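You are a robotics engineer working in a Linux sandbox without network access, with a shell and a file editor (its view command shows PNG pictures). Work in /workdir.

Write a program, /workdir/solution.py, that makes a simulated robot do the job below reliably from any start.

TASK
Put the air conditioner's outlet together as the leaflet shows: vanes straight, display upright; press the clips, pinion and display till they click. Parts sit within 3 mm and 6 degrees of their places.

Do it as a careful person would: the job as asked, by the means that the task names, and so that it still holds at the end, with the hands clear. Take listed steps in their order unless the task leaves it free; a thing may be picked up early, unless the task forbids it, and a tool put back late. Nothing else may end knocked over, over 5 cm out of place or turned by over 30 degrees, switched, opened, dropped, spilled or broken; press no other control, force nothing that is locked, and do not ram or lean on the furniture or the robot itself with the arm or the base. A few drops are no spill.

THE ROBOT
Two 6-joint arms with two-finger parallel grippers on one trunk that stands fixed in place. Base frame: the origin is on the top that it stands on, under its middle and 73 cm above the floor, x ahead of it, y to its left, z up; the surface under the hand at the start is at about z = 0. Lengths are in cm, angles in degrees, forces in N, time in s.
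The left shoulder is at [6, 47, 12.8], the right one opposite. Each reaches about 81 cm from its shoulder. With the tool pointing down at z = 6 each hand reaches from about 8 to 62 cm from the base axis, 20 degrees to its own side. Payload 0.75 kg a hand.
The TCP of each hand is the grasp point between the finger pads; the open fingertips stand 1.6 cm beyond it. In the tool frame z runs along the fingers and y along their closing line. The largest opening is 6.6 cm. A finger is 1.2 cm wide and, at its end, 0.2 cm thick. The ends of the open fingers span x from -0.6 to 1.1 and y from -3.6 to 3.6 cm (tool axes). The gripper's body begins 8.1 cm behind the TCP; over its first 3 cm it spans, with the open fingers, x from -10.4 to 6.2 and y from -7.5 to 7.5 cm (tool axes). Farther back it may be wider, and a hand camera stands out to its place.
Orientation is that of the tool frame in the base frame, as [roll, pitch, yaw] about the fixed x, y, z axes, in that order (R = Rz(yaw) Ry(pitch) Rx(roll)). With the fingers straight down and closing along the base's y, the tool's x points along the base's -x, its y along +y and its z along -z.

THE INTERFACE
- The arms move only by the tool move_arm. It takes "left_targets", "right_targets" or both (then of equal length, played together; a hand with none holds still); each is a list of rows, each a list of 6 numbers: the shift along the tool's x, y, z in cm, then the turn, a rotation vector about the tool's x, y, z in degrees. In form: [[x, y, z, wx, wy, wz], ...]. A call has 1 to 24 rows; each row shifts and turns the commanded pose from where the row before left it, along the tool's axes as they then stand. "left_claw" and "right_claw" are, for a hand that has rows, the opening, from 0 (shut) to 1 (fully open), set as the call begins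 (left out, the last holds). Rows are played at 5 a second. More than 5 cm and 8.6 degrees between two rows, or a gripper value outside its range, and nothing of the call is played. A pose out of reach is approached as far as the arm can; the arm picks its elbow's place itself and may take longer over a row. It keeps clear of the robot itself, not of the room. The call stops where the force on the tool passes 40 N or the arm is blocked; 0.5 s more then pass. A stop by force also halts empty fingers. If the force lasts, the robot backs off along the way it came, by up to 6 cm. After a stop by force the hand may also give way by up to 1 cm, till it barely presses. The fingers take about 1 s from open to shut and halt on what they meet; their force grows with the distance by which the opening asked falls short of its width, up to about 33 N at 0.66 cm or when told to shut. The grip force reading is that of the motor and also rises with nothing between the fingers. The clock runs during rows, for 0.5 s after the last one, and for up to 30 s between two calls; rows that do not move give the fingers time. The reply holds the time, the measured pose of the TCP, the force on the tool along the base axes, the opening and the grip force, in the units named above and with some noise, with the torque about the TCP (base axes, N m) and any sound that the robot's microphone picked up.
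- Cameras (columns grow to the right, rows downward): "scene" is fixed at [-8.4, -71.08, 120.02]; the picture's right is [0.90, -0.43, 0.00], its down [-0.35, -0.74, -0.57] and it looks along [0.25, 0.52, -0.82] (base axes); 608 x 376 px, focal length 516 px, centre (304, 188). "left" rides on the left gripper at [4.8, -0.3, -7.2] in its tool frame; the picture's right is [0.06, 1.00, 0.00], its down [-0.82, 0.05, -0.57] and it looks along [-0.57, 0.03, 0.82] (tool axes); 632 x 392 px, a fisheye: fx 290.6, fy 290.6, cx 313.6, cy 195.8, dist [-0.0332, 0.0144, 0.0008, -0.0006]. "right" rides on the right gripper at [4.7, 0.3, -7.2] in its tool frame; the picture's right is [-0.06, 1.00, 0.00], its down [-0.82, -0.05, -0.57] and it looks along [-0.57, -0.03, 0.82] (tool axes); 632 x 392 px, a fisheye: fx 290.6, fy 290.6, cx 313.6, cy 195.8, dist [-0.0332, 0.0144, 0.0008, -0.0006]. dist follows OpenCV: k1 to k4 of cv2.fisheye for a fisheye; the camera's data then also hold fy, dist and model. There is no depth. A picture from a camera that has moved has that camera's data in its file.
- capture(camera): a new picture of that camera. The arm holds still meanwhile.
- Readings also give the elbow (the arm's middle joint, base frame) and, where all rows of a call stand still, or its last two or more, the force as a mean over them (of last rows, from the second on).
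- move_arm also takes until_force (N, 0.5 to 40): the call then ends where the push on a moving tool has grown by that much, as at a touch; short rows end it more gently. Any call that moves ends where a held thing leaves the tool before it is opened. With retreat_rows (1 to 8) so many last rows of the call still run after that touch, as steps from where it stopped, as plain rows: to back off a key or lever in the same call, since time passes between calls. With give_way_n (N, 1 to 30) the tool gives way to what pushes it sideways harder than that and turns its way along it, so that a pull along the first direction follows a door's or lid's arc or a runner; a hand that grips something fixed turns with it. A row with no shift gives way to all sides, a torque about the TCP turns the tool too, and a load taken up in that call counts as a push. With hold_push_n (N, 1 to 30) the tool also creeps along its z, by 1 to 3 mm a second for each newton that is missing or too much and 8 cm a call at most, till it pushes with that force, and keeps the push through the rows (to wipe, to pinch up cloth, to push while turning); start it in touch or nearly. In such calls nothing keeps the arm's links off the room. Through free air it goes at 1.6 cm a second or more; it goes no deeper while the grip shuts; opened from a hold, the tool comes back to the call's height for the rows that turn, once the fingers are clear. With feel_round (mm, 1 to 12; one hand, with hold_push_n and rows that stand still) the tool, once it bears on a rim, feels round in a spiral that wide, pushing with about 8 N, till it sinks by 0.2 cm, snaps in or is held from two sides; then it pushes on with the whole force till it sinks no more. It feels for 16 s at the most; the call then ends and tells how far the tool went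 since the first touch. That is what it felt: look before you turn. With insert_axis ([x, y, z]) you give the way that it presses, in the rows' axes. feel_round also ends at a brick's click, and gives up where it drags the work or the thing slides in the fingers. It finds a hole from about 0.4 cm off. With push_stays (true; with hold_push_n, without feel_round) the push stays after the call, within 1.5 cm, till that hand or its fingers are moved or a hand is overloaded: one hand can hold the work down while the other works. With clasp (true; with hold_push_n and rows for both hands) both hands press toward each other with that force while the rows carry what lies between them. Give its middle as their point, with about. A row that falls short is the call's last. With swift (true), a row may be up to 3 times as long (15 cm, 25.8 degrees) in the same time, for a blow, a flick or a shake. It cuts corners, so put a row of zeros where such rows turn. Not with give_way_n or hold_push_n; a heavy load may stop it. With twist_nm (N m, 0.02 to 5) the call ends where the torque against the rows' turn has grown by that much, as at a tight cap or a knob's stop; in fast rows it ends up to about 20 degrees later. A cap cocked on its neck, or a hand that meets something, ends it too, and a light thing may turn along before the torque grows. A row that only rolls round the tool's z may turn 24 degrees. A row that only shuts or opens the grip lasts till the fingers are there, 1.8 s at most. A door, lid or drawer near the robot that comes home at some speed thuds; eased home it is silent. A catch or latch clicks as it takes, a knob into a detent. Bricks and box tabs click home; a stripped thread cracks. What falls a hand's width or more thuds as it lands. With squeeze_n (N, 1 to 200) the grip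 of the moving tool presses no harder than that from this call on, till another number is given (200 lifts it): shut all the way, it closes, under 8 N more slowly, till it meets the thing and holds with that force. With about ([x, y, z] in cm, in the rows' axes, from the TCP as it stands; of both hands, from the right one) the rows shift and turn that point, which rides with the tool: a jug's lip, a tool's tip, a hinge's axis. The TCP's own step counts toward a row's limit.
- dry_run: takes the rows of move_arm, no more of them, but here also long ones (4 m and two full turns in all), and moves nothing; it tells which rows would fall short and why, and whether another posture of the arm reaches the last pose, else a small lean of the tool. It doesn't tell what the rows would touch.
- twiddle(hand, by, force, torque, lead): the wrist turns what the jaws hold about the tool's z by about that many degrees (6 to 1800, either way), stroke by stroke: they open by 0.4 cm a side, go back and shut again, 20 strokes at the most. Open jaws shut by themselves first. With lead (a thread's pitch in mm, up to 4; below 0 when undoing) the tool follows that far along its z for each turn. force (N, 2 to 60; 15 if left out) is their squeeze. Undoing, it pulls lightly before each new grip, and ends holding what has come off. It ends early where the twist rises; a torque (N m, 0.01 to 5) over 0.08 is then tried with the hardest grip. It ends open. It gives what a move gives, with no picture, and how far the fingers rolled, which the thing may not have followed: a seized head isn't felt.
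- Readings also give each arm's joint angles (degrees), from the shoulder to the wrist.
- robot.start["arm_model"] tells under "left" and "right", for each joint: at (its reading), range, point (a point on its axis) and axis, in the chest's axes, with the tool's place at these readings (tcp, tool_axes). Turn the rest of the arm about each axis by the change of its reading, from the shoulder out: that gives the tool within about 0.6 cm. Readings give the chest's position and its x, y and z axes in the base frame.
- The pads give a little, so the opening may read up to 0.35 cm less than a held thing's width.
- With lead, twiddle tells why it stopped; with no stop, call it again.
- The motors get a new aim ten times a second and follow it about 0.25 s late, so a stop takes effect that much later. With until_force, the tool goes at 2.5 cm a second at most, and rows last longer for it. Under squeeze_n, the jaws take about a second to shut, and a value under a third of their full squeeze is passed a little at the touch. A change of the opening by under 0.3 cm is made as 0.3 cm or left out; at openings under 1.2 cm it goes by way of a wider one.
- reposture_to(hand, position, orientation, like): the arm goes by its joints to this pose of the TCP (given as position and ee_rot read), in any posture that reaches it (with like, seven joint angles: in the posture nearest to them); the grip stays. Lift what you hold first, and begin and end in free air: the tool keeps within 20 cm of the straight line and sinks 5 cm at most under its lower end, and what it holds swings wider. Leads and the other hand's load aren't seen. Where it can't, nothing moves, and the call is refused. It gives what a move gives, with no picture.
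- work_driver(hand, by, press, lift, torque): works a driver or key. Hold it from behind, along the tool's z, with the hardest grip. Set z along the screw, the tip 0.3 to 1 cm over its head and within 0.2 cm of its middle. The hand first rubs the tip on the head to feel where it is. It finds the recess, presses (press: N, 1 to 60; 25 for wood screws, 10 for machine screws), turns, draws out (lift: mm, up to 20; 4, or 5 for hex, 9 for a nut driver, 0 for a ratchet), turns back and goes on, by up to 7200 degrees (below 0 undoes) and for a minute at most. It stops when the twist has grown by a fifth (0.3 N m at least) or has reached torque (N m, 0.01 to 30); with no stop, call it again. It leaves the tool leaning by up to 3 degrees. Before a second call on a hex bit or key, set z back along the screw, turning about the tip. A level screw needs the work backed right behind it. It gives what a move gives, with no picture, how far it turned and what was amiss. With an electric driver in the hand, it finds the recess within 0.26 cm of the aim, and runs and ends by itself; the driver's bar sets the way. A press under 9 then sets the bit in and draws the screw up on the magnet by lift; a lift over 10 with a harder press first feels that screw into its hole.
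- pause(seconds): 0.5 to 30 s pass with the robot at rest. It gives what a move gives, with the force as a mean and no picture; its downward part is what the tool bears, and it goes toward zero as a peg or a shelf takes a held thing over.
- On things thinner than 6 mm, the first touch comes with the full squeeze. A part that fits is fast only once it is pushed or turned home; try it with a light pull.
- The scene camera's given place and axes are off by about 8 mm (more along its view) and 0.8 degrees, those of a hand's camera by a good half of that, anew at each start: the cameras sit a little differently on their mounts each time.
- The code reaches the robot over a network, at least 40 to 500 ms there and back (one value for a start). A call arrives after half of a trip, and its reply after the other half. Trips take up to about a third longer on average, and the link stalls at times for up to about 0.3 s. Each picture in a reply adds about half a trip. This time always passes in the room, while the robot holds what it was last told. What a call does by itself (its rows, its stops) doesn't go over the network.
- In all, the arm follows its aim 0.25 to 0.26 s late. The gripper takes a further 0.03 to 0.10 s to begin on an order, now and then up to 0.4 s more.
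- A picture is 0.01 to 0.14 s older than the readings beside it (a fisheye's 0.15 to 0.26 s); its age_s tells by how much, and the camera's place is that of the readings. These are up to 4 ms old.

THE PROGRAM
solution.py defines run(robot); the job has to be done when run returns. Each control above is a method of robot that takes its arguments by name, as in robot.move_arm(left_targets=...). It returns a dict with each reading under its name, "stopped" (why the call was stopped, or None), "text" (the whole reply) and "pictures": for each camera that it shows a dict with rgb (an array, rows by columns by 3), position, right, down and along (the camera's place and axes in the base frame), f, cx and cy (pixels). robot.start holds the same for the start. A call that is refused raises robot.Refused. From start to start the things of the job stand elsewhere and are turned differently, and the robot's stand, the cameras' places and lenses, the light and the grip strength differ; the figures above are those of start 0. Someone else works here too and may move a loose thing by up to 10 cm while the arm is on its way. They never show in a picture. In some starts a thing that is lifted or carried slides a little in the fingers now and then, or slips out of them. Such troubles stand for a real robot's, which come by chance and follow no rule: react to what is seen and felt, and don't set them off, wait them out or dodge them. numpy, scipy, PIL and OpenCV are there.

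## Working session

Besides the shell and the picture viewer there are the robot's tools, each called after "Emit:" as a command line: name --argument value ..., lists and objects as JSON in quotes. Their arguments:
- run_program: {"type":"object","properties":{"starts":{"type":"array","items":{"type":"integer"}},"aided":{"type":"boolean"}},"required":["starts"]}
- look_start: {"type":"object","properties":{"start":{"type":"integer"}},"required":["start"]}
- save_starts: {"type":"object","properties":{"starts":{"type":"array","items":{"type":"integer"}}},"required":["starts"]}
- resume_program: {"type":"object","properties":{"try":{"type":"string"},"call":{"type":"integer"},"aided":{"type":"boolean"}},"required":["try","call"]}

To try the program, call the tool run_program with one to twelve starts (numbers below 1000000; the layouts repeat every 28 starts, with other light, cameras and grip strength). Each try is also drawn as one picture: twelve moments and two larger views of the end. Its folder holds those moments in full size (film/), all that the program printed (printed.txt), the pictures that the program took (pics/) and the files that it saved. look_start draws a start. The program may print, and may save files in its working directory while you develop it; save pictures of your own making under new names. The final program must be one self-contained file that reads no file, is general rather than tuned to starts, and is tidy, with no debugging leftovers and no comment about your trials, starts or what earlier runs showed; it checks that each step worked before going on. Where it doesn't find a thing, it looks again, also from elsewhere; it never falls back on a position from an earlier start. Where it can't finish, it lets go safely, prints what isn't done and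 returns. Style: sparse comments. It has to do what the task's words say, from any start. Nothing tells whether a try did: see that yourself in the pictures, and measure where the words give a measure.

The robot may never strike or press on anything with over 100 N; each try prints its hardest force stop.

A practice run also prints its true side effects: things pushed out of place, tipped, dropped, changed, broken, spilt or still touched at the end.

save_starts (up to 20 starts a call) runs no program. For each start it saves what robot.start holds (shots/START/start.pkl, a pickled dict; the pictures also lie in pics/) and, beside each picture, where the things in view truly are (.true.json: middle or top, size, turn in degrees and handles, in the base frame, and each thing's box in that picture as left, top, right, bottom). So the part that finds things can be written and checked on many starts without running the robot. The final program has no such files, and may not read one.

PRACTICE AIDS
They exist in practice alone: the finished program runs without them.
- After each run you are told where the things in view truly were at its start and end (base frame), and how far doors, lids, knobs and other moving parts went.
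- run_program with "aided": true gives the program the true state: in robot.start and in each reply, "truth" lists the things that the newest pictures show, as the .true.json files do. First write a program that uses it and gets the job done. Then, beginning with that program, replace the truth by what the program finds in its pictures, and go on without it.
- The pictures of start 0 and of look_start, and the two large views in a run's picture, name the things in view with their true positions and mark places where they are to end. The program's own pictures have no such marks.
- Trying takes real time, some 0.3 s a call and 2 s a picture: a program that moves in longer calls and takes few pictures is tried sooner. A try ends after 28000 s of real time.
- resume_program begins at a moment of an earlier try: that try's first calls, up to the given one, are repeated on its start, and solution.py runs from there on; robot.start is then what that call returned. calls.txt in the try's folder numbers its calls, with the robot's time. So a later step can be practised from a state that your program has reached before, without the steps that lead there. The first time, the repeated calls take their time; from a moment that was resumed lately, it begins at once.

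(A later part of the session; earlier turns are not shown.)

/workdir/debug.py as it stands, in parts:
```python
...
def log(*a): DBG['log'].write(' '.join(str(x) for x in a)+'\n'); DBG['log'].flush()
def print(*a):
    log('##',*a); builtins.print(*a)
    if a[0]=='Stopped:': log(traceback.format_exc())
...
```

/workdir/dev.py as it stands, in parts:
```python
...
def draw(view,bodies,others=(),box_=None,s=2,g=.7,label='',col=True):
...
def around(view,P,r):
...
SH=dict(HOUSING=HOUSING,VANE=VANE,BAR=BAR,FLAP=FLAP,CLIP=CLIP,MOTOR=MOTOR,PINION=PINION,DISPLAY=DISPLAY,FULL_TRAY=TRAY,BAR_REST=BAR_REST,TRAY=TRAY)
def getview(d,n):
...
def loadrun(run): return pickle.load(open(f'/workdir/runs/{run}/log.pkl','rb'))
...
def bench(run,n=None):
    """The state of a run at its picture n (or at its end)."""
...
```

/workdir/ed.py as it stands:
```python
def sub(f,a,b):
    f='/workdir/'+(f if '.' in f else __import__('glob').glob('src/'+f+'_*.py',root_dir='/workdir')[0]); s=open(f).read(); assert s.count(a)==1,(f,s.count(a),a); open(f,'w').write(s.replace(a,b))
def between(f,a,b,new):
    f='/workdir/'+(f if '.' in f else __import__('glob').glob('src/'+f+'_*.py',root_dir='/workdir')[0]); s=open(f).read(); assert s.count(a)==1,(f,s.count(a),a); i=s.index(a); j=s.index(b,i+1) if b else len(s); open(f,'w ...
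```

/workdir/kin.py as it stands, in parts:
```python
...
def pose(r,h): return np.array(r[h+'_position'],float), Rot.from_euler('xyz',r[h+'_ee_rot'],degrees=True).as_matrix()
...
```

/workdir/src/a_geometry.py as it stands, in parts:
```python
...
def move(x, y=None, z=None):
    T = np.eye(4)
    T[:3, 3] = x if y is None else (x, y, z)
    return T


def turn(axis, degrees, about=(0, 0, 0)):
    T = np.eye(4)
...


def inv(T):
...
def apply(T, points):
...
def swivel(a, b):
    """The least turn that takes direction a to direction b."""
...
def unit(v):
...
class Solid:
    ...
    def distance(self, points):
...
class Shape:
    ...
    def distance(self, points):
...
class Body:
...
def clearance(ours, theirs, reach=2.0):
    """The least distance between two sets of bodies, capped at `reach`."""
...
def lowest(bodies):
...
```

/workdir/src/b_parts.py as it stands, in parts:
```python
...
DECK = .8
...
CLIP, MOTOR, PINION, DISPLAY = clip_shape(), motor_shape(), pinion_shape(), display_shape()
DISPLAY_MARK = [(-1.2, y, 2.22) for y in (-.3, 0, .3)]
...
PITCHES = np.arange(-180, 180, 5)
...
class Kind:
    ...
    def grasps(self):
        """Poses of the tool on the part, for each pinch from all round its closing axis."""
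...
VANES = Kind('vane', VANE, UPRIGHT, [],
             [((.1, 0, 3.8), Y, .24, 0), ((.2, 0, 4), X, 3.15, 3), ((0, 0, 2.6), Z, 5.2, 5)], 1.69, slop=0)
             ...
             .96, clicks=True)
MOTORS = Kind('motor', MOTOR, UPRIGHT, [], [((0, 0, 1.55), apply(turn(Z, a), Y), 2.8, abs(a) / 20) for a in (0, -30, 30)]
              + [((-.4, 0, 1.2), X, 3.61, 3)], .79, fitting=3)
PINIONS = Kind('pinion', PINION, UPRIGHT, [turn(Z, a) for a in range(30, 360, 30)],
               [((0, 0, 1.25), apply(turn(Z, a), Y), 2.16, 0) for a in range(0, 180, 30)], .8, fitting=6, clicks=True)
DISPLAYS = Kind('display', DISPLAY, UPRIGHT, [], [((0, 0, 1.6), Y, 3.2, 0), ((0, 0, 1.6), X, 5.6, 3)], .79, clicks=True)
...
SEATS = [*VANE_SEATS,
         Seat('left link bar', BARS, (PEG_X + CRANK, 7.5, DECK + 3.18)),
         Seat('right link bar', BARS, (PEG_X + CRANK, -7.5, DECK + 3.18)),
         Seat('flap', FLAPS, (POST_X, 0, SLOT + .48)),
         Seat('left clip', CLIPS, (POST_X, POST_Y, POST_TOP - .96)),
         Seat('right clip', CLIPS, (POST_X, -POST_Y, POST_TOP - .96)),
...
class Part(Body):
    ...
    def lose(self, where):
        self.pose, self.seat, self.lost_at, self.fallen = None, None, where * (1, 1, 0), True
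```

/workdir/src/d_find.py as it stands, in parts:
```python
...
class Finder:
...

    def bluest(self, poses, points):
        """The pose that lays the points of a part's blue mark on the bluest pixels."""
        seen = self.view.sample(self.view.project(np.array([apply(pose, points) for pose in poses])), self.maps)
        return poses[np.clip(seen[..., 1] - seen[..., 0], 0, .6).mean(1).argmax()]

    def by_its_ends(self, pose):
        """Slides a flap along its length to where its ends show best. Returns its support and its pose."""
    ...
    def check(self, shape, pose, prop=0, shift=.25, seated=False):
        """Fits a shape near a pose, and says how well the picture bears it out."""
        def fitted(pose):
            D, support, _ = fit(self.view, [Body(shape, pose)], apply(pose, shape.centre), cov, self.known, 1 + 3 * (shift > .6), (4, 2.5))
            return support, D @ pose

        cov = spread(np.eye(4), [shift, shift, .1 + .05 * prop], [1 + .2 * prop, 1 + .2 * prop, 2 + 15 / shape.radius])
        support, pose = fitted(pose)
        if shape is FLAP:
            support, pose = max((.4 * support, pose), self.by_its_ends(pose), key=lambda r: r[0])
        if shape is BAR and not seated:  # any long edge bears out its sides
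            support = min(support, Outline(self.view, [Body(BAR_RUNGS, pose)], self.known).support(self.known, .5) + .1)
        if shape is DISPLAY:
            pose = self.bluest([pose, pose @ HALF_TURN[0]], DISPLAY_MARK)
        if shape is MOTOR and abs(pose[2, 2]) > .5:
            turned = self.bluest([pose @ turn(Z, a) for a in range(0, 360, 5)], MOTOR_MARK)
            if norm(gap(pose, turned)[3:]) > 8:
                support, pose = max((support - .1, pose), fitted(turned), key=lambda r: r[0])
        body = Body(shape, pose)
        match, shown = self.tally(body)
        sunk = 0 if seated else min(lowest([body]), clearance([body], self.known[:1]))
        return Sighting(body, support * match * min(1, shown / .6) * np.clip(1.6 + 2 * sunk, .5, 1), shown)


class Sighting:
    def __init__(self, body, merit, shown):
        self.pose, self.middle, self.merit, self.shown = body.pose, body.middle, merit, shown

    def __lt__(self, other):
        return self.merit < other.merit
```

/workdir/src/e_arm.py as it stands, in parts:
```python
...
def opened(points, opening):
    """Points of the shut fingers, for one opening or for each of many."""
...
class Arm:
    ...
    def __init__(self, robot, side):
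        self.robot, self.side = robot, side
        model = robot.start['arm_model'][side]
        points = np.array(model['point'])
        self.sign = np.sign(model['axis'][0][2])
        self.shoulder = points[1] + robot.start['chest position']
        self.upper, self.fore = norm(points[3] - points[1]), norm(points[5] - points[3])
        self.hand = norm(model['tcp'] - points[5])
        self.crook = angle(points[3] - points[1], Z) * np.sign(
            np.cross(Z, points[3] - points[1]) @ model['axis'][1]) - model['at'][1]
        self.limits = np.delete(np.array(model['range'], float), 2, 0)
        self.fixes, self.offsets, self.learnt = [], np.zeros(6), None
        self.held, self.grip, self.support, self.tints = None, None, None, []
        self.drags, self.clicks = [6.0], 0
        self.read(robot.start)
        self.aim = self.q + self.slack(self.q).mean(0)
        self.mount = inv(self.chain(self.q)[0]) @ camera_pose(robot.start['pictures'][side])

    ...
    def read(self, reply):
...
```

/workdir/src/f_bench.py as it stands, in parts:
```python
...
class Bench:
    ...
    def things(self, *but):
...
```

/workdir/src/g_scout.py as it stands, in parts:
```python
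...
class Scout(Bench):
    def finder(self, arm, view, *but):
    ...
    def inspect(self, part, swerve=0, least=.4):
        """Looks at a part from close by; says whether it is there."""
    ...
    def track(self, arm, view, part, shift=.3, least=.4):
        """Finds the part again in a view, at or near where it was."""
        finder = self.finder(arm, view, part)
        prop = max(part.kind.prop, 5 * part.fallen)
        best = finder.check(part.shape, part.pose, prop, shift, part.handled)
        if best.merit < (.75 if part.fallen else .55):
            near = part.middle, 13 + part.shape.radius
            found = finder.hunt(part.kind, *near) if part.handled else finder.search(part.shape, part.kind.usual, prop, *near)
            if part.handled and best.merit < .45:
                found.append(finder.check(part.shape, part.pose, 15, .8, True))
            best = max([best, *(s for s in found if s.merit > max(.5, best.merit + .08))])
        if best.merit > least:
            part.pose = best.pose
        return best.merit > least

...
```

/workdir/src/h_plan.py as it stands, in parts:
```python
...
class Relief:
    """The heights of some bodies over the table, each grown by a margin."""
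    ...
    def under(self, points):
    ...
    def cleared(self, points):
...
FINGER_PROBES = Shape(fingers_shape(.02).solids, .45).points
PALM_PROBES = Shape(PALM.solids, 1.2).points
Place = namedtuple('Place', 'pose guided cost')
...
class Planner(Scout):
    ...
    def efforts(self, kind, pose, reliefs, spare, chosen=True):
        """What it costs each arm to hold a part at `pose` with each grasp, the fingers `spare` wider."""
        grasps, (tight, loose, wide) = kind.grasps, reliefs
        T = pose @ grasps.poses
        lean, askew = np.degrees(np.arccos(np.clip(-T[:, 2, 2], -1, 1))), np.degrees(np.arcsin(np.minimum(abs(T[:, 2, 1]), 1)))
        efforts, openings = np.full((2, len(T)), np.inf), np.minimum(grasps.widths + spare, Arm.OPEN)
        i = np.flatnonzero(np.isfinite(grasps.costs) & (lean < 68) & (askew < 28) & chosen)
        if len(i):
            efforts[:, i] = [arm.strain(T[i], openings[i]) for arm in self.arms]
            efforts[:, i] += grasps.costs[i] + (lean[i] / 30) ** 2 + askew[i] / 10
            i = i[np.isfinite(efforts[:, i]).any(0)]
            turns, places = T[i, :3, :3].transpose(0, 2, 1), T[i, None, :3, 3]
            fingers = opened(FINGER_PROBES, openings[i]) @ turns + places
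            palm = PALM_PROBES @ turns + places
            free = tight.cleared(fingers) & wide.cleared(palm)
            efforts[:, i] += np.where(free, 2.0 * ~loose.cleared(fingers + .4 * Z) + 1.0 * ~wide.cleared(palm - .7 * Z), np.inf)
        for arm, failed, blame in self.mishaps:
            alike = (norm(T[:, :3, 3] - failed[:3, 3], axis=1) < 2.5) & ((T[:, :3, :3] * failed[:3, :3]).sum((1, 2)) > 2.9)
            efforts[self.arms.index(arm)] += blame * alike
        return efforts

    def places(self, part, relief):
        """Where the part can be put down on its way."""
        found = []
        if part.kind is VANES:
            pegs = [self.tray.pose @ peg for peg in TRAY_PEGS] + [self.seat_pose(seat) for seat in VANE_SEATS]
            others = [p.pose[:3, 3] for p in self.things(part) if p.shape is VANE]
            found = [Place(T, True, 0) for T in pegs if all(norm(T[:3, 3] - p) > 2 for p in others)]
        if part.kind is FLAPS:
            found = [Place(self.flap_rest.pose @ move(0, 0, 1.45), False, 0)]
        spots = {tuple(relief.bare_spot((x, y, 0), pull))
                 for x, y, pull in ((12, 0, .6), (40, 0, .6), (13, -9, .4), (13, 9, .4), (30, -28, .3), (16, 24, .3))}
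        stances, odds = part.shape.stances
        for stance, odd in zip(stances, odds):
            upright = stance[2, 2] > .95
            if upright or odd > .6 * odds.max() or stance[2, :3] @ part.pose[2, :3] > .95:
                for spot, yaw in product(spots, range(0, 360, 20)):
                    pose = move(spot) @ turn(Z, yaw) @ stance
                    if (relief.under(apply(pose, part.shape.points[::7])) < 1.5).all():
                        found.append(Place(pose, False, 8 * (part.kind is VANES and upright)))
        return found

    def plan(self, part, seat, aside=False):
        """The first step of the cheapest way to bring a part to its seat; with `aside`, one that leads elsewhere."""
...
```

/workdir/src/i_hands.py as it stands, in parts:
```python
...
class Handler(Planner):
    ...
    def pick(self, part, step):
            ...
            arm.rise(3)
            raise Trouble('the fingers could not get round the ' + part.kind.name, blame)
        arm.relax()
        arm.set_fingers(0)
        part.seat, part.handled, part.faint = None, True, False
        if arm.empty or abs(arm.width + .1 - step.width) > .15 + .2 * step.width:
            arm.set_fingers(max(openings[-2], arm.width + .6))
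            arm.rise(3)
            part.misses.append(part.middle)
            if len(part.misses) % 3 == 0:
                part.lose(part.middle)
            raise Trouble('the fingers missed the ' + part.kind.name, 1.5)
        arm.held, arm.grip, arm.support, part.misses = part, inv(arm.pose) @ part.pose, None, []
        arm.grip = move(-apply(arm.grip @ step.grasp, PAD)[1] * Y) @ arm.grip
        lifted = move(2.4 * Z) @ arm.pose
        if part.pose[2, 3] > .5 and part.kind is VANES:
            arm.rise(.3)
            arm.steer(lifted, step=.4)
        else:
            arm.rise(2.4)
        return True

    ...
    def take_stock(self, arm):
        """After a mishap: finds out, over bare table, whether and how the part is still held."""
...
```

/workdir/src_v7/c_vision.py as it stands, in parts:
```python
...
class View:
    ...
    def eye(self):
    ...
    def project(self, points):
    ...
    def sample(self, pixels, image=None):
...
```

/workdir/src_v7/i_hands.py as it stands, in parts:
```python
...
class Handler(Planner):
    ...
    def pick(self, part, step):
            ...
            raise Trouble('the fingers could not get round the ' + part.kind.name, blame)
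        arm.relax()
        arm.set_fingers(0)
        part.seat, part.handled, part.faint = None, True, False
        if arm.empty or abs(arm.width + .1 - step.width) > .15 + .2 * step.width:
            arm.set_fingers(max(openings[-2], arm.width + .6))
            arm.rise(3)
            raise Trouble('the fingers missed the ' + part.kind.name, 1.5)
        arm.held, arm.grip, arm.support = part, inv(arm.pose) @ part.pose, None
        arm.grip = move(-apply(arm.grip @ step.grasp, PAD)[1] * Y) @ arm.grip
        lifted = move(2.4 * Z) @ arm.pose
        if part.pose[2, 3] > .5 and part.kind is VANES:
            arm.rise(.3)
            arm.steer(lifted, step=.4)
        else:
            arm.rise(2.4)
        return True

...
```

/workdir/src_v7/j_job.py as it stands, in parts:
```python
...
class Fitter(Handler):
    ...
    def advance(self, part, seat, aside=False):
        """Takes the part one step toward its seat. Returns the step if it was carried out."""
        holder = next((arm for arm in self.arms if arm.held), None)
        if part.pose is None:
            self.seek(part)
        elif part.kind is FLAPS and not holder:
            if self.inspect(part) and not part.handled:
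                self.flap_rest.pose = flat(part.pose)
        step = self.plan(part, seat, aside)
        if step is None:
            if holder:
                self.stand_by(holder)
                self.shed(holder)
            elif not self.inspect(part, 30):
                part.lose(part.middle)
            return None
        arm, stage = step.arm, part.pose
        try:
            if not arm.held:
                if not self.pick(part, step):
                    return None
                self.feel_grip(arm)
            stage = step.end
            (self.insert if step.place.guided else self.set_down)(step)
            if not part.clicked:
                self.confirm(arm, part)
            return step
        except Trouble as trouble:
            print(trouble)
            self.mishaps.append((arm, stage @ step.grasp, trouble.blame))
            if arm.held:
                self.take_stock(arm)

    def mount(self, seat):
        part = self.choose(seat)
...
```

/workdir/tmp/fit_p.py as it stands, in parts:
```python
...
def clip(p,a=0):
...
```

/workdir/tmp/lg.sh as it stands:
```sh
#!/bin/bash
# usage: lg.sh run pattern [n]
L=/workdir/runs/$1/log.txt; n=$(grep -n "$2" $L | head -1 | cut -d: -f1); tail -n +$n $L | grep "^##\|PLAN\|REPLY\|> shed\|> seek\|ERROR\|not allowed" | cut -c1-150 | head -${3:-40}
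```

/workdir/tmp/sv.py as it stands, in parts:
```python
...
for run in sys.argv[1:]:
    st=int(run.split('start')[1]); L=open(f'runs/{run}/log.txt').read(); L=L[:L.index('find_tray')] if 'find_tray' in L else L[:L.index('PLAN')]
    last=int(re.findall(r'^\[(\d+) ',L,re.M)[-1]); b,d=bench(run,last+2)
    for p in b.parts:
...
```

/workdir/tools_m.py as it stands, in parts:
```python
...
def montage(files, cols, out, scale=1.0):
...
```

View /workdir/tmp/m.png

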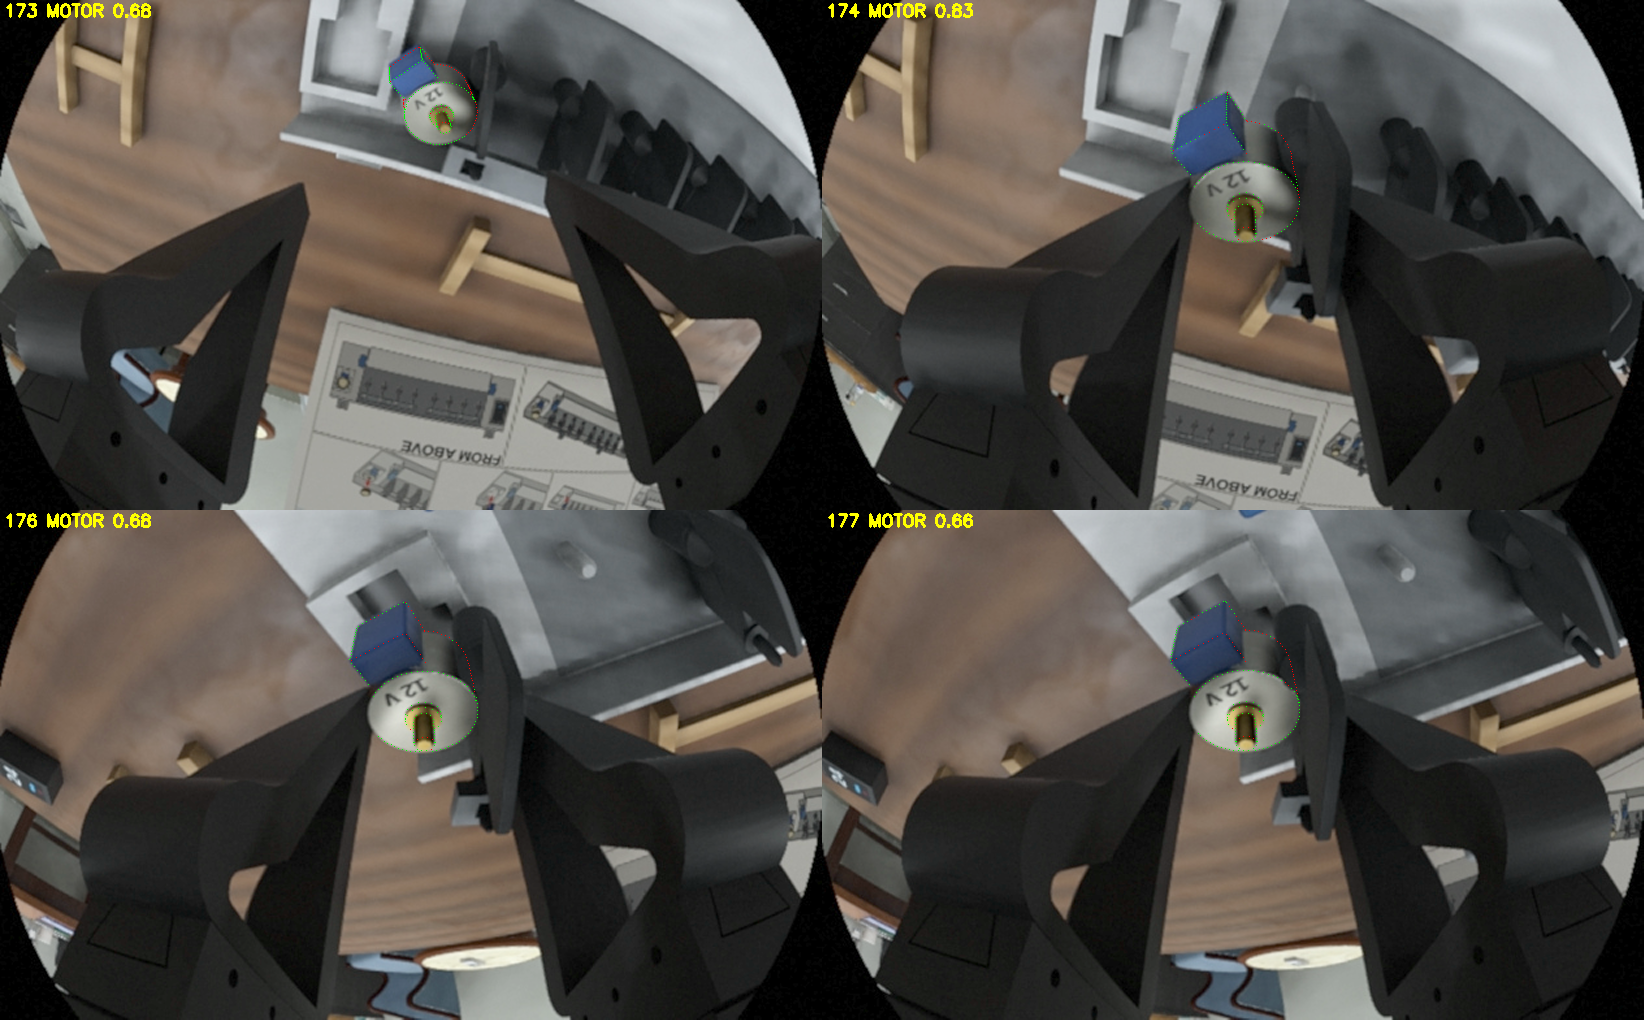

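```bash
cd /workdir && for a in "118 pinion" "120 display" "121 display" "122 clip" "125 clip" "124 pinion" "126 flap"; do set -- $a; echo "== $1"; tmp/lg.sh 032_start$1 "DROP $2" 11; done
```

```text
== 118
## DROP pinion [ 25.4 -15.1   6.2] t1979
## the pinion has slipped out
   > seek
NO PLAN pinion [ 22.21 -21.74   0.86]
NO PLAN pinion [ 22.21 -21.78   0.91]
NO PLAN pinion [ 22.22 -21.79   0.95]
NO PLAN pinion [ 22.22 -21.79   0.98]
NO PLAN pinion [ 22.22 -21.8    1.01]
NO PLAN pinion [ 22.21 -21.81   1.04]
NO PLAN pinion [ 22.22 -21.81   1.04]
NO PLAN pinion [ 22.2  -21.79   1.03]
== 120
## DROP display [ 25.2 -41.1   9.6] t2651
## the display has slipped out
   > seek
PLAN display t2721 c1466 right from [ 30.2 -14.1   4.4] lean (-37, 20) w 3.20 -> [13.   8.9  0. ] lean (35, 0) slop 5 up 0 
NO PLAN display [ 32.4  -11.83   2.71]
NO PLAN display [ 32.38 -11.81   2.55]
NO PLAN display [ 32.4  -11.71   2.49]
NO PLAN display [ 32.4  -11.68   2.45]
NO PLAN display [ 32.41 -11.9    2.47]
NO PLAN display [ 32.41 -11.64   2.43]
NO PLAN display [ 32.4  -11.85   2.41]
== 121
## DROP display [18.  -3.1  9.6] t2816
## the display has slipped out
   > seek
PLAN display t2848 c1609 left from [17.1  5.9  1. ] lean (44, 1) w 3.20 -> [15.  18.4  2.9] lean (-40, 0) slop 5 up 90 
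PLAN display t2866 c1613 left from [17.  6.  1.] lean (-25, 0) w 3.20 -> [13.  17.6  2.9] lean (60, 0) slop 5 up 90 
PLAN display t2885 c1617 left from [17.   5.9  1.1] lean (40, 0) w 3.20 -> [15.  18.4  3.1] lean (-40, 0) slop 10 up 90 
PLAN display t2905 c1621 left from [17.  6.  1.] lean (-25, 0) w 3.20 -> [13.  17.6  2.9] lean (60, 0) slop 5 up 90 
PLAN display t2925 c1625 left from [17.   5.9  1.1] lean (40, 0) w 3.20 -> [15.  18.4  3.1] lean (-40, 0) slop 10 up 90 
PLAN display t2945 c1629 left from [17.  6.  1.] lean (-25, 0) w 3.20 -> [13.  17.6  2.9] lean (60, 0) slop 5 up 90 
PLAN display t2962 c1633 left from [17.   5.9  1.1] lean (40, 0) w 3.20 -> [15.  18.4  3.1] lean (-40, 0) slop 10 up 90 
PLAN display t2981 c1637 left from [17.  6.  1.] lean (-25, 0) w 3.20 -> [13.  17.6  2.9] lean (60, 0) slop 5 up 90 
== 122
## DROP clip [10.6 10.8  8.1] t2188
## the clip has slipped out
   > seek
NO PLAN left clip [18.59  2.9   0.17]
NO PLAN left clip [18.69  2.94  0.04]
NO PLAN left clip [18.69  2.91  0.03]
NO PLAN left clip [18.7   2.9  -0.01]
NO PLAN left clip [18.69  2.9   0.  ]
NO PLAN left clip [18.71  2.91 -0.01]
NO PLAN left clip [18.71  2.89 -0.02]
NO PLAN left clip [18.72  2.89 -0.05]
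== 125
## DROP clip [23.1 -5.8  9.1] t2154
## the clip has slipped out
   > seek
NO PLAN left clip [20.59 -6.22  1.51]
NO PLAN left clip [20.58 -6.18  1.43]
NO PLAN left clip [20.57 -6.18  1.4 ]
NO PLAN left clip [20.57 -6.17  1.39]
NO PLAN left clip [20.56 -6.19  1.41]
NO PLAN left clip [20.57 -6.2   1.42]
NO PLAN left clip [20.56 -6.16  1.35]
NO PLAN left clip [20.55 -6.16  1.3 ]
== 124
## DROP pinion [ 33.6 -21.9   9.3] t2971
## the pinion has slipped out
   > seek
PLAN pinion t2996 c1511 right from [ 34.1 -21.6   1.5] lean (3, 2) w 2.16 -> [ 30.1 -20.2   2.9] lean (0, 0) slop 0 up 0 SEAT
NO PLAN pinion [ 34.95 -20.64   1.34]
PLAN pinion t3032 c1517 right from [ 33.8 -21.5   1.7] lean (0, 0) w 2.16 -> [ 30.1 -20.2   2.9] lean (0, 0) slop 0 up 0 SEAT
PLAN pinion t3040 c1520 right from [ 32.8 -21.1   1.6] lean (0, 0) w 2.16 -> [ 30.1 -20.2   2.9] lean (0, 0) slop 0 up 0 SEAT
PLAN pinion t3050 c1523 right from [ 34.1 -21.9   3. ] lean (-1, 0) w 2.16 -> [ 30.1 -20.2   2.9] lean (0, 0) slop 0 up 0 SEAT
## the pinion did not click
PLAN pinion t3139 c1577 right from [ 30.  -29.2   6.7] lean (-1, 0) w 2.16 -> [ 30.1 -20.2   2.9] lean (-20, 0) slop 0 up 0 SEAT
   REPLY right None ['the right tool went since the first touch: [0.0, 0.01, -0.07]']
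== 126
## DROP flap [27.3 -2.  10. ] t1836
## the flap has slipped out
   > seek
NO PLAN flap [25.21 -3.3   2.18]
NO PLAN flap [25.19 -3.02  2.22]
   > seek
NO PLAN flap [25.15 -2.52  2.21]
NO PLAN flap [25.21 -2.51  2.02]
NO PLAN flap [25.19 -2.53  2.03]
NO PLAN flap [25.24 -2.56  2.02]
NO PLAN flap [25.21 -2.53  2.02]
```

```bash
cd /workdir && export OMP_NUM_THREADS=1 OPENBLAS_NUM_THREADS=1 && cat > tmp/f1.py <<'E'
exec(open('dev.py').read())
import re
ims=[]
for st,k,idx,offs in (('118','pinion',14,(2,)),('120','display',15,(1,3,5)),('121','display',15,(1,2,3,4)),('122','clip',11,(2,)),('125','clip',11,(2,)),('124','pinion',14,(1,2,4,6,9)),('126','flap',10,(2,5))):
    run='032_start'+st; L=open(f'runs/{run}/log.txt').read(); L=L[L.index('DROP '+k):]
    ns=[int(x) for x in re.findall(r'^\[(\d+) ',L,re.M)]
    d=loadrun(run)
    for o in offs:
        n=ns[o+ (3 if st=='120' else 0)]; v=getview(d,n)
        fs=[f for f in v.fits if f[0]==k.upper()]
        f=max(fs,key=lambda f:f[2]) if fs else None
        b=[Body(SH[f[0]],v.pose@f[1])] if f else []
        ims.append(draw(v,b,v.covers,around(v,b[0].middle,75 if k!='flap' else 150) if b else (166,46,466,346),s=2 if b and k!='flap' else 1,label='%s %d %s'%(st,n,'%.2f'%f[2] if f else '')))
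montage(ims,6,'tmp/m.png')
E
python3 tmp/f1.py
```

```text
(no output)
```

View /workdir/tmp/m.png

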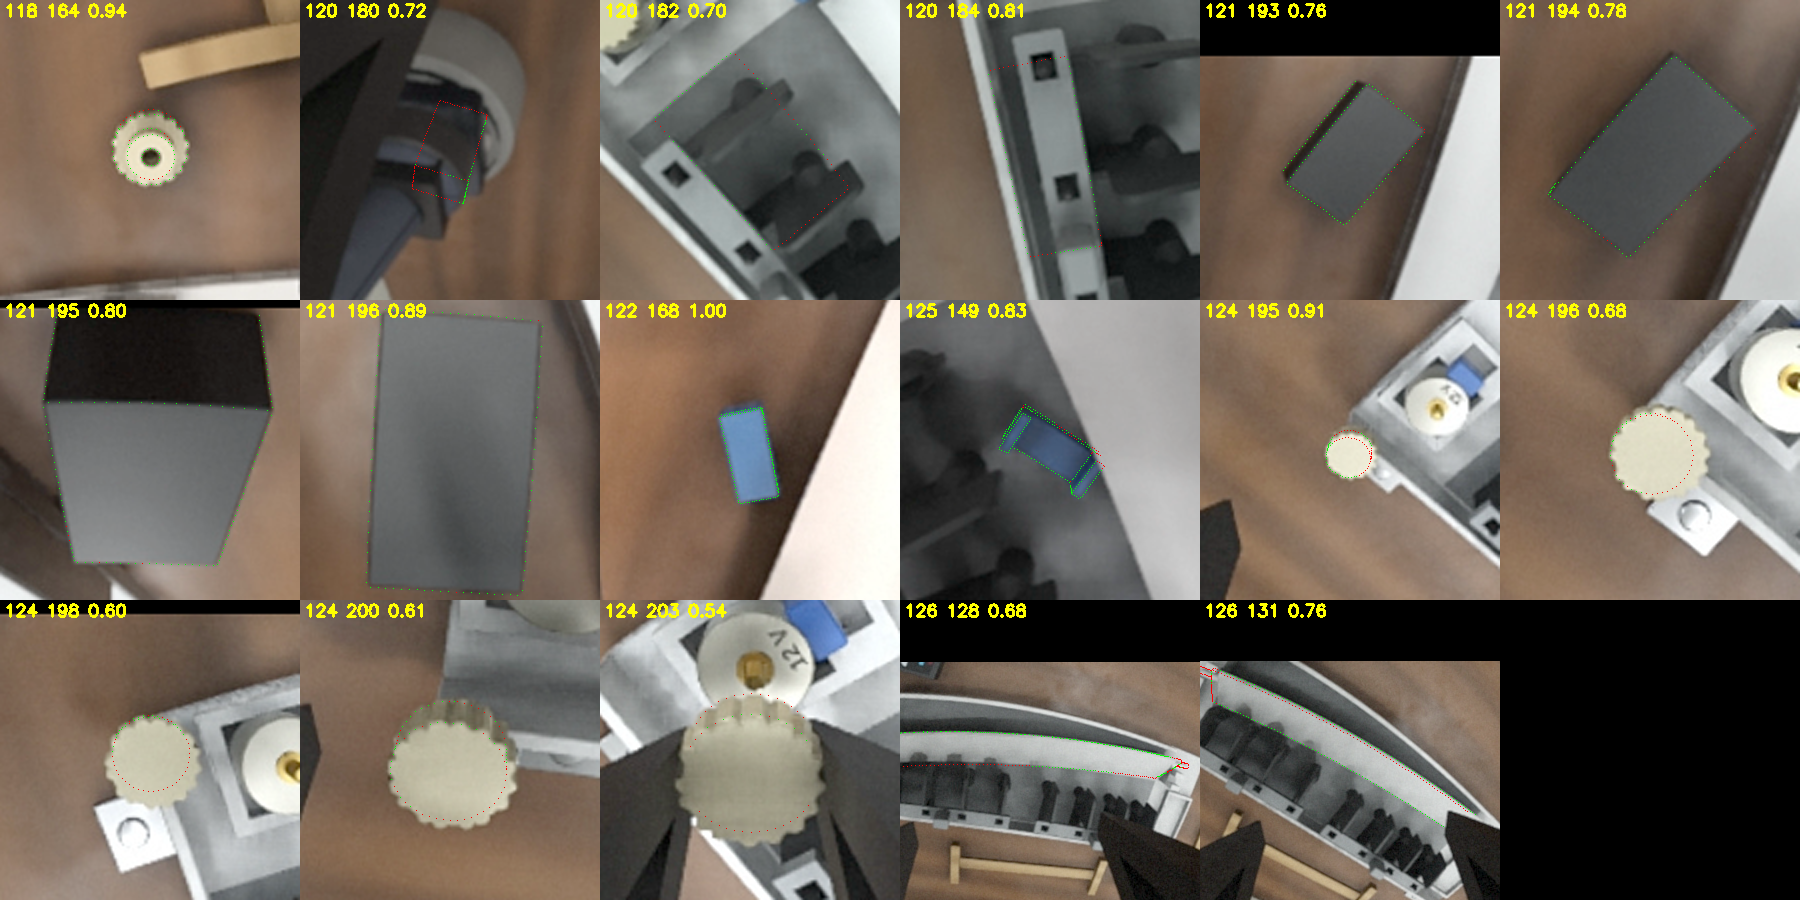

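```bash
cd /workdir && export OMP_NUM_THREADS=1 OPENBLAS_NUM_THREADS=1 && cp -r src src_v8 && cat > tmp/e1.py <<'E'
from ed import *
sub('h',"""            fingers = opened(FINGER_PROBES, openings[i]) @ turns + places
            palm = PALM_PROBES @ turns + places
            free = tight.cleared(fingers) & wide.cleared(palm)
""","""            fingers, shut = (opened(FINGER_PROBES, widths[i]) @ turns + places for widths in (openings, grasps.widths))
            palm = PALM_PROBES @ turns + places
            free = tight.cleared(fingers) & tight.cleared(shut) & wide.cleared(palm)
""")
sub('h',"""        stances, odds = part.shape.stances
        for stance, odd in zip(stances, odds):
            upright = stance[2, 2] > .95
            if upright or odd > .6 * odds.max() or stance[2, :3] @ part.pose[2, :3] > .95:
                for spot, yaw in product(spots, range(0, 360, 20)):
                    pose = move(spot) @ turn(Z, yaw) @ stance
                    if (relief.under(apply(pose, part.shape.points[::7])) < 1.5).all():
                        found.append(Place(pose, False, 8 * (part.kind is VANES and upright)))
        return found
""","""        stances, odds = part.shape.stances
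        stances = stances[(stances[:, 2, 2] > .95) | (odds > .6 * odds.max()) | (stances[:, 2, :3] @ part.pose[2, :3] > .95)]
        if part.kind is PINIONS:
            stances = [np.eye(4)] + [move(0, 0, 1.07) @ turn(Y, 90)] * int(part.pose[2, 2] < .5)
        for stance, spot, yaw in product(stances, spots, range(0, 360, 20)):
            pose = move(spot) @ turn(Z, yaw) @ stance
            if (relief.under(apply(pose, part.shape.points[::7])) < 1.5).all():
                found.append(Place(pose, False, 8 * (part.kind is VANES and stance[2, 2] > .95)))
        return found
""")
sub('d',"""        if shape is DISPLAY:
            pose = self.bluest""","""        if shape is DISPLAY and pose[2, 2] > .5:
            pose = self.bluest""")
sub('d',"""    def bluest(self, poses, points):
        \"\"\"The pose that lays the points of a part's blue mark on the bluest pixels.\"\"\"
        seen = self.view.sample(self.view.project(np.array([apply(pose, points) for pose in poses])), self.maps)
        return poses[np.clip(seen[..., 1] - seen[..., 0], 0, .6).mean(1).argmax()]
""","""    def bluest(self, poses, points):
        \"\"\"The pose that lays a part's blue mark on the bluest pixels, or else one that turns its top away.\"\"\"
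        seen = self.view.sample(self.view.project(np.array([apply(pose, points) for pose in poses])), self.maps)
        away = [pose[:3, 2] @ unit(self.view.eye - apply(pose, points[0])) < .25 for pose in poses]
        return poses[np.where(away, .15, np.clip(seen[..., 1] - seen[..., 0], 0, .6).mean(1)).argmax()]
""")
sub('d',"clearance([body], self.known[:1]))","clearance([body], self.known[:1]), clearance([body], self.known[1:]) + .4)")
sub('d',"""

class Sighting:""","""
    def at_rest(self, shape, sighting):
        \"\"\"A fallen part laid flat on what is under it, unless the picture shows that it leans.\"\"\"
        pose, middle, ups = sighting.pose, sighting.middle, shape.stances[0][:, 2, :3]
        pose = move(middle) @ swivel(pose[:3, :3] @ ups[(ups @ pose[2, :3]).argmax()], Z) @ move(-middle) @ pose
        ground = DECK * any(body.distance(np.array([(*middle[:2], .4)]))[0] < 0 for body in self.known)
        ray = middle - self.view.eye
        rested = self.check(shape, move(ray / ray[2] * (ground - lowest([Body(shape, pose)]))) @ pose)
        best = rested if rested.merit > sighting.merit - .1 else sighting
        if shape is DISPLAY:
            best.pose = self.bluest([best.pose @ turn(a, 180, shape.centre) for a in (0 * X, X, Y, Z)], DISPLAY_MARK)
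        return best


class Sighting:""")
sub('g',"""        best = finder.check(part.shape, part.pose, prop, shift, part.handled)
""","""        seated = part.handled and not part.fallen
        best = finder.check(part.shape, part.pose, prop, shift, seated)
""")
sub('g',"""part.pose, 15, .8, True))
            best = max([best, *(s for s in found if s.merit > max(.5, best.merit + .08))])
""","""part.pose, 15, .8, seated))
            best = max([best, *(s for s in found if s.merit > max(.5, best.merit + .08))])
        if part.fallen:
            best = finder.at_rest(part.shape, best)
""")
sub('b',"""        self.pose, self.seat, self.lost_at, self.fallen = None, None, where * (1, 1, 0), True
""","""        self.pose, self.seat, self.lost_at, self.fallen = None, None, where * (1, 1, 0), True

    def miss(self):
        \"\"\"Notes that it could not be taken. After three times it is sought anew, first elsewhere.\"\"\"
        self.misses.append(self.middle)
        if len(self.misses) % 3 == 0:
            self.lose(self.middle)
""")
sub('i',"""            part.misses.append(part.middle)
            if len(part.misses) % 3 == 0:
                part.lose(part.middle)
""","""            part.miss()
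""")
sub('i',"""        arm.held, arm.grip, arm.support, part.misses = part, inv(arm.pose) @ part.pose, None, []
""","""        arm.held, arm.grip, arm.support = part, inv(arm.pose) @ part.pose, None
        part.misses, part.fallen = [], False
""")
sub('j',"""            elif not self.inspect(part, 30):
                part.lose(part.middle)
""","""            elif self.inspect(part, 50 * (len(part.misses) % 3 - 1)):
                part.miss()
            else:
                part.lose(part.middle)
""")
sub('j',"step = self.plan(part, seat, aside)","step = self.plan(part, seat, aside or part.kind is DISPLAYS and part.pose[2, 2] < .7)")
E
python3 tmp/e1.py 2>&1 || PYTHONPATH=$PYTHONPATH:/workdir python3 tmp/e1.py
cat > tmp/f2.py <<'E'
exec(open('dev.py').read())
def lean_of(T): return round(float(np.degrees(np.arctan2(-T[2, 0], -T[2, 2])))), round(float(np.degrees(np.arcsin(np.clip(abs(T[2, 1]), 0, 1)))))
ims=[]
for st,idx,ns in (('118',14,(164,)),('120',15,(182,184)),('121',15,(194,195,196)),('122',11,(168,)),('125',11,(149,)),('124',14,(195,196,198)),('126',10,(128,131)),('138',13,(170,173))):
  for n in ns:
    b,d=bench('032_start'+st,n); p=b.parts[idx]; p.handled=p.fallen=True; v=getview(d,n); arm=getattr(b,v.side)
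    if p.pose is None: print(st,n,'none'); continue
    before=p.middle; t=time.time()
    ok=b.track(arm,v,p,.5); f=b.finder(arm,v,p); m=f.check(p.shape,p.pose).merit
    s=b.plan(p,SEATS[idx],idx==15 and p.pose[2,2]<.7)
    print(st,n,ok,'%.2f'%m,before,p.middle,'up',p.pose[2,:3],'%.0fs'%(time.time()-t),s and (s.arm.side,lean_of(p.pose@s.grasp),s.end[:3,3],lean_of(s.end@s.grasp),s.place.pose[2,:3],s.final))
    ims.append(draw(v,[p],v.covers,around(v,p.middle,75 if idx!=10 else 150),s=2 if idx!=10 else 1,label='%s %d'%(st,n)))
montage(ims,6,'tmp/m.png')
E
python3 tmp/f2.py
```

```text
118 164 True 0.85 [ 22.21 -21.78   0.91] [ 22.21 -21.77   0.85] up [-0.  0. -1.] 11s None
120 182 False 0.27 [ 30.23 -14.14   4.41] [ 30.23 -14.14   4.41] up [ 0.91 -0.35  0.21] 15s ('right', (7, 20), array([ 33.95, -28.05,   2.66]), (15, 0), array([1., 0., 0.]), np.False_)
120 184 True 0.49 [ 32.38 -11.81   2.55] [ 32.39 -11.79   2.5 ] up [ 0.11  0.99 -0.07] 16s None
121 194 True 0.67 [17.05  5.87  1.04] [17.07  5.87  1.1 ] up [-0. -0. -1.] 15s ('left', (-35, 0), array([15.03, 18.38,  2.94]), (50, 0), array([-1.,  0.,  0.]), np.False_)
121 195 False 0.39 [17.05  6.03  1.02] [17.05  6.03  1.02] up [-0.  0. -1.] 13s ('left', (-25, 0), array([12.97, 17.62,  2.94]), (60, 0), array([1., 0., 0.]), np.False_)
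121 196 True 0.56 [17.03  5.93  1.13] [17.03  5.92  1.13] up [-0.  0. -1.] 15s ('left', (40, 0), array([15.01, 18.37,  3.08]), (-40, 0), array([-1.,  0.,  0.]), np.False_)
122 168 True 0.82 [18.59  2.9   0.17] [18.59  2.97  0.71] up [-0.  0.  1.] 26s ('left', (-25, 0), array([23.89, 12.72,  2.84]), (-25, 0), array([0., 0., 1.]), np.True_)
125 149 True 0.55 [ 38.41 -15.93   0.5 ] [ 38.3  -15.97   0.57] up [-0.    1.    0.01] 25s ('right', (-30, 0), array([ 8.86, -9.08,  0.01]), (50, 0), array([0., 0., 1.]), np.False_)
124 195 True 0.89 [ 35.12 -21.12   0.85] [ 35.13 -21.12   0.85] up [-0.  0.  1.] 1s ('right', (0, 0), array([ 30.06, -20.21,   2.9 ]), (0, 0), array([0., 0., 1.]), np.True_)
124 196 True 0.65 [ 34.11 -21.58   1.51] [ 34.12 -21.57   1.53] up [0.03 0.05 1.  ] 3s ('right', (2, 3), array([ 30.06, -20.21,   2.9 ]), (0, 0), array([0., 0., 1.]), np.True_)
124 198 True 0.58 [ 33.77 -21.52   1.66] [ 33.78 -21.52   1.65] up [-0. -0.  1.] 2s ('right', (0, 0), array([ 30.06, -20.21,   2.9 ]), (0, 0), array([0., 0., 1.]), np.True_)
126 128 none
126 131 True 0.44 [25.35 -4.79  2.13] [26.11 -3.39  1.2 ] up [ 0.15  0.   -0.99] 5s None
138 170 True 0.62 [ 30.3  -15.88   2.05] [ 30.29 -15.87   1.97] up [-0.01 -0.01  1.  ] 12s None
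138 173 False 0.46 [ 30.47 -16.14   2.17] [ 30.47 -16.14   2.17] up [-0.18 -0.11  0.98] 11s None
```

```bash
cd /workdir && export OMP_NUM_THREADS=1 OPENBLAS_NUM_THREADS=1 && cat > tmp/f3.py <<'E'
exec(open('dev.py').read())
b,d=bench('032_start118',164); p=b.parts[14]; p.pose=move(22.2,-21.8,1.7)@turn(X,180)
rel=[Relief(b.things(p),m) for m in (.12,.5,1.)]
g=PINIONS.grasps; pit=np.tile(PITCHES,len(g.costs)//72)
for name,T in (('down',p.pose),('side',move(30,-32,1.07)@turn(Y,90)),('up',move(30,-32,0))):
    e=b.efforts(PINIONS,T,rel,1.0); print(name,sorted(set(pit[np.isfinite(e).any(0)].tolist())))
print(sorted(set(pit[np.isfinite(g.costs)].tolist())))
E
python3 tmp/f3.py; tmp/lg.sh 032_start124 "DROP pinion" 60 | tail -n +11 | grep -v REPLY | cut -c1-130 | head -30
```

```text
down [-180, -175, -170, -165, -160, -155, -150, -145, -135, 135, 140, 145, 150, 155, 160, 165, 170, 175]
side [-140, -135, -130, -125, -120, -115, -110, -105, -100, -95, -90, -85, -80, -75, -70, -65, -60, -55, -50, -45, -40, -35]
up [-55, -50, -45, -40, -35, -30, -25, -20, -15, -10, -5, 0, 5, 10, 15, 20, 25, 30, 35, 40, 45, 50, 55]
[-180, -175, -170, -165, -160, -155, -150, -145, -140, -135, -130, -125, -120, -115, -110, -105, -100, -95, -90, -85, -80, -75, -70, -65, -60, -55, -50, -45, -40, -35, -30, -25, -20, -15, -10, -5, 0, 5, 10, 15, 20, 25, 30, 35, 40, 45, 50, 55, 60, 65, 70, 75, 80, 85, 90, 95, 100, 105, 110, 115, 120, 125, 130, 135, 140, 145, 150, 155, 160, 165, 170, 175]
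## the pinion did not click
PLAN pinion t3216 c1615 right from [ 30.8 -29.4   6.9] lean (0, 0) w 2.16 -> [ 30.1 -20.2   2.9] lean (-20, 0) slop 0 up 0 SEAT
## the pinion has slid in the fingers
PLAN pinion t3228 c1621 right from [ 30.6 -29.5   6.6] lean (0, 0) w 2.16 -> [ 30.1 -20.2   2.9] lean (-20, 0) slop 0 up 0 SEAT
## the pinion did not click
PLAN pinion t3348 c1688 right from [ 29.6 -29.4   7.1] lean (-1, 1) w 2.16 -> [ 30.1 -20.2   2.9] lean (-25, 0) slop 0 up 0 SEAT
## the pinion would not go in
PLAN pinion t3490 c1760 right from [ 30.4 -29.2   7.1] lean (-4, 1) w 2.16 -> [ 30.1 -20.2   2.9] lean (-30, 0) slop 0 up 0 SEAT
## the pinion would not go in
PLAN pinion t3633 c1821 right from [ 29.8 -29.5   7.1] lean (-5, 1) w 2.16 -> [ 30.1 -20.2   2.9] lean (-30, 0) slop 0 up 0 SEAT
## the pinion would not go in
PLAN pinion t3773 c1891 right from [ 30.5 -29.4   7.2] lean (-5, 1) w 2.16 -> [ 30.1 -20.2   2.9] lean (-30, 0) slop 0 up 0 SEAT
## the pinion would not go in
PLAN pinion t3924 c1959 right from [ 30.6 -29.3   7.2] lean (-5, 1) w 2.16 -> [ 30.1 -20.2   2.9] lean (-30, 0) slop 0 up 0 SEAT
## the pinion would not go in
PLAN pinion t4072 c2023 right from [ 29.8 -29.7   7.2] lean (-3, 1) w 2.16 -> [ 30.1 -20.2   2.9] lean (-25, 0) slop 0 up 0 SEAT
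## the pinion would not go in
PLAN pinion t4234 c2117 right from [ 29.8 -29.4   7.2] lean (0, 0) w 2.16 -> [ 30.1 -20.2   2.9] lean (-25, 0) slop 0 up 0 SEAT
## the pinion would not go in
PLAN pinion t4382 c2211 right from [ 28.9 -29.3   7.1] lean (-5, 0) w 2.16 -> [ 30.1 -20.2   2.9] lean (-30, 0) slop 0 up 0 SEAT
## the pinion would not go in
PLAN pinion t4526 c2302 right from [ 29.5 -29.2   7.3] lean (-5, 0) w 2.16 -> [ 30.1 -20.2   2.9] lean (-30, 0) slop 0 up 0 SEAT
## the pinion would not go in
PLAN pinion t4676 c2396 right from [ 29.8 -29.3   7.2] lean (-5, 0) w 2.16 -> [ 30.1 -20.2   2.9] lean (-30, 0) slop 0 up 0 SEAT
## the pinion would not go in
PLAN pinion t4841 c2494 right from [ 29.6 -29.3   7.2] lean (-5, 0) w 2.16 -> [ 30.1 -20.2   2.9] lean (-30, 0) slop 0 up 0 SEAT
## the pinion would not go in
## Stopped: the pinion could not be put in
   > shed
## Not done: pinion, display
```

```bash
cd /workdir && export OMP_NUM_THREADS=1 OPENBLAS_NUM_THREADS=1 && cat > tmp/e1.py <<'E'
from ed import *
sub('h',"""[move(0, 0, 1.07) @ turn(Y, 90)] * int(part.pose[2, 2] < .5)""","""[move(0, 0, 1.07) @ turn(Y, 90) @ twin for twin in PINIONS.twins[::2] if part.pose[2, 2] < -.5]""")
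sub('j',"""        step = self.plan(part, seat, aside or part.kind is DISPLAYS and part.pose[2, 2] < .7)
""","""        regrip = holder.failures > 1 if holder else part.kind is DISPLAYS and part.pose[2, 2] < .7
        step = self.plan(part, seat, aside or regrip)
""")
sub('j',"""            if arm.held:
                self.take_stock(arm)
""","""            if arm.held:
                arm.failures += 'free way' not in str(trouble)
                self.take_stock(arm)
""")
sub('i',"""arm.held, arm.grip, arm.support = part, inv(arm.pose) @ part.pose, None""","""arm.held, arm.grip, arm.support, arm.failures = part, inv(arm.pose) @ part.pose, None, 0""")
sub('e',"self.drags, self.clicks = [6.0], 0","self.drags, self.clicks, self.failures = [6.0], 0, 0")
sub('j',"arm.failures += 'free way' not in str(trouble)","arm.failures += 1 <= trouble.blame <= 10")
sub('b',"abs(a) / 20) for a in (0, -30, 30)]","abs(a) / 20) for a in (0, -30, 30, -42, 42)]")
E
PYTHONPATH=$PYTHONPATH:/workdir python3 tmp/e1.py; sed -i "s/^for st,idx,ns in .*/for st,idx,ns in (('118',14,(164,)),('125',12,(149,)),('126',10,(129,130,131,132,133)),('138',13,(170,))):/" tmp/f2.py; python3 tmp/f2.py
```

```text
118 164 True 0.85 [ 22.21 -21.78   0.91] [ 22.21 -21.77   0.85] up [-0.  0. -1.] 18s ('right', (40, 0), array([ 29.99, -27.99,   1.29]), (-40, 0), array([-0.5 , -0.87,  0.  ]), np.False_)
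125 149 True 0.68 [20.59 -6.22  1.51] [20.59 -6.22  1.54] up [-0.  0. -1.] 23s None
126 129 True 0.46 [25.3  -4.21  2.13] [25.25 -4.7   2.25] up [ 0.66  0.09 -0.75] 5s None
126 130 True 0.50 [25.21 -3.3   2.18] [25.19 -3.15  2.22] up [ 0.67  0.05 -0.74] 3s None
126 131 True 0.44 [25.35 -4.79  2.13] [26.11 -3.39  1.2 ] up [ 0.15  0.   -0.99] 4s None
126 132 True 0.68 [25.19 -3.02  2.22] [25.2  -2.88  2.15] up [ 0.66  0.03 -0.75] 4s None
126 133 none
138 170 True 0.62 [ 30.3  -15.88   2.05] [ 30.29 -15.87   1.97] up [-0.01 -0.01  1.  ] 11s None
```

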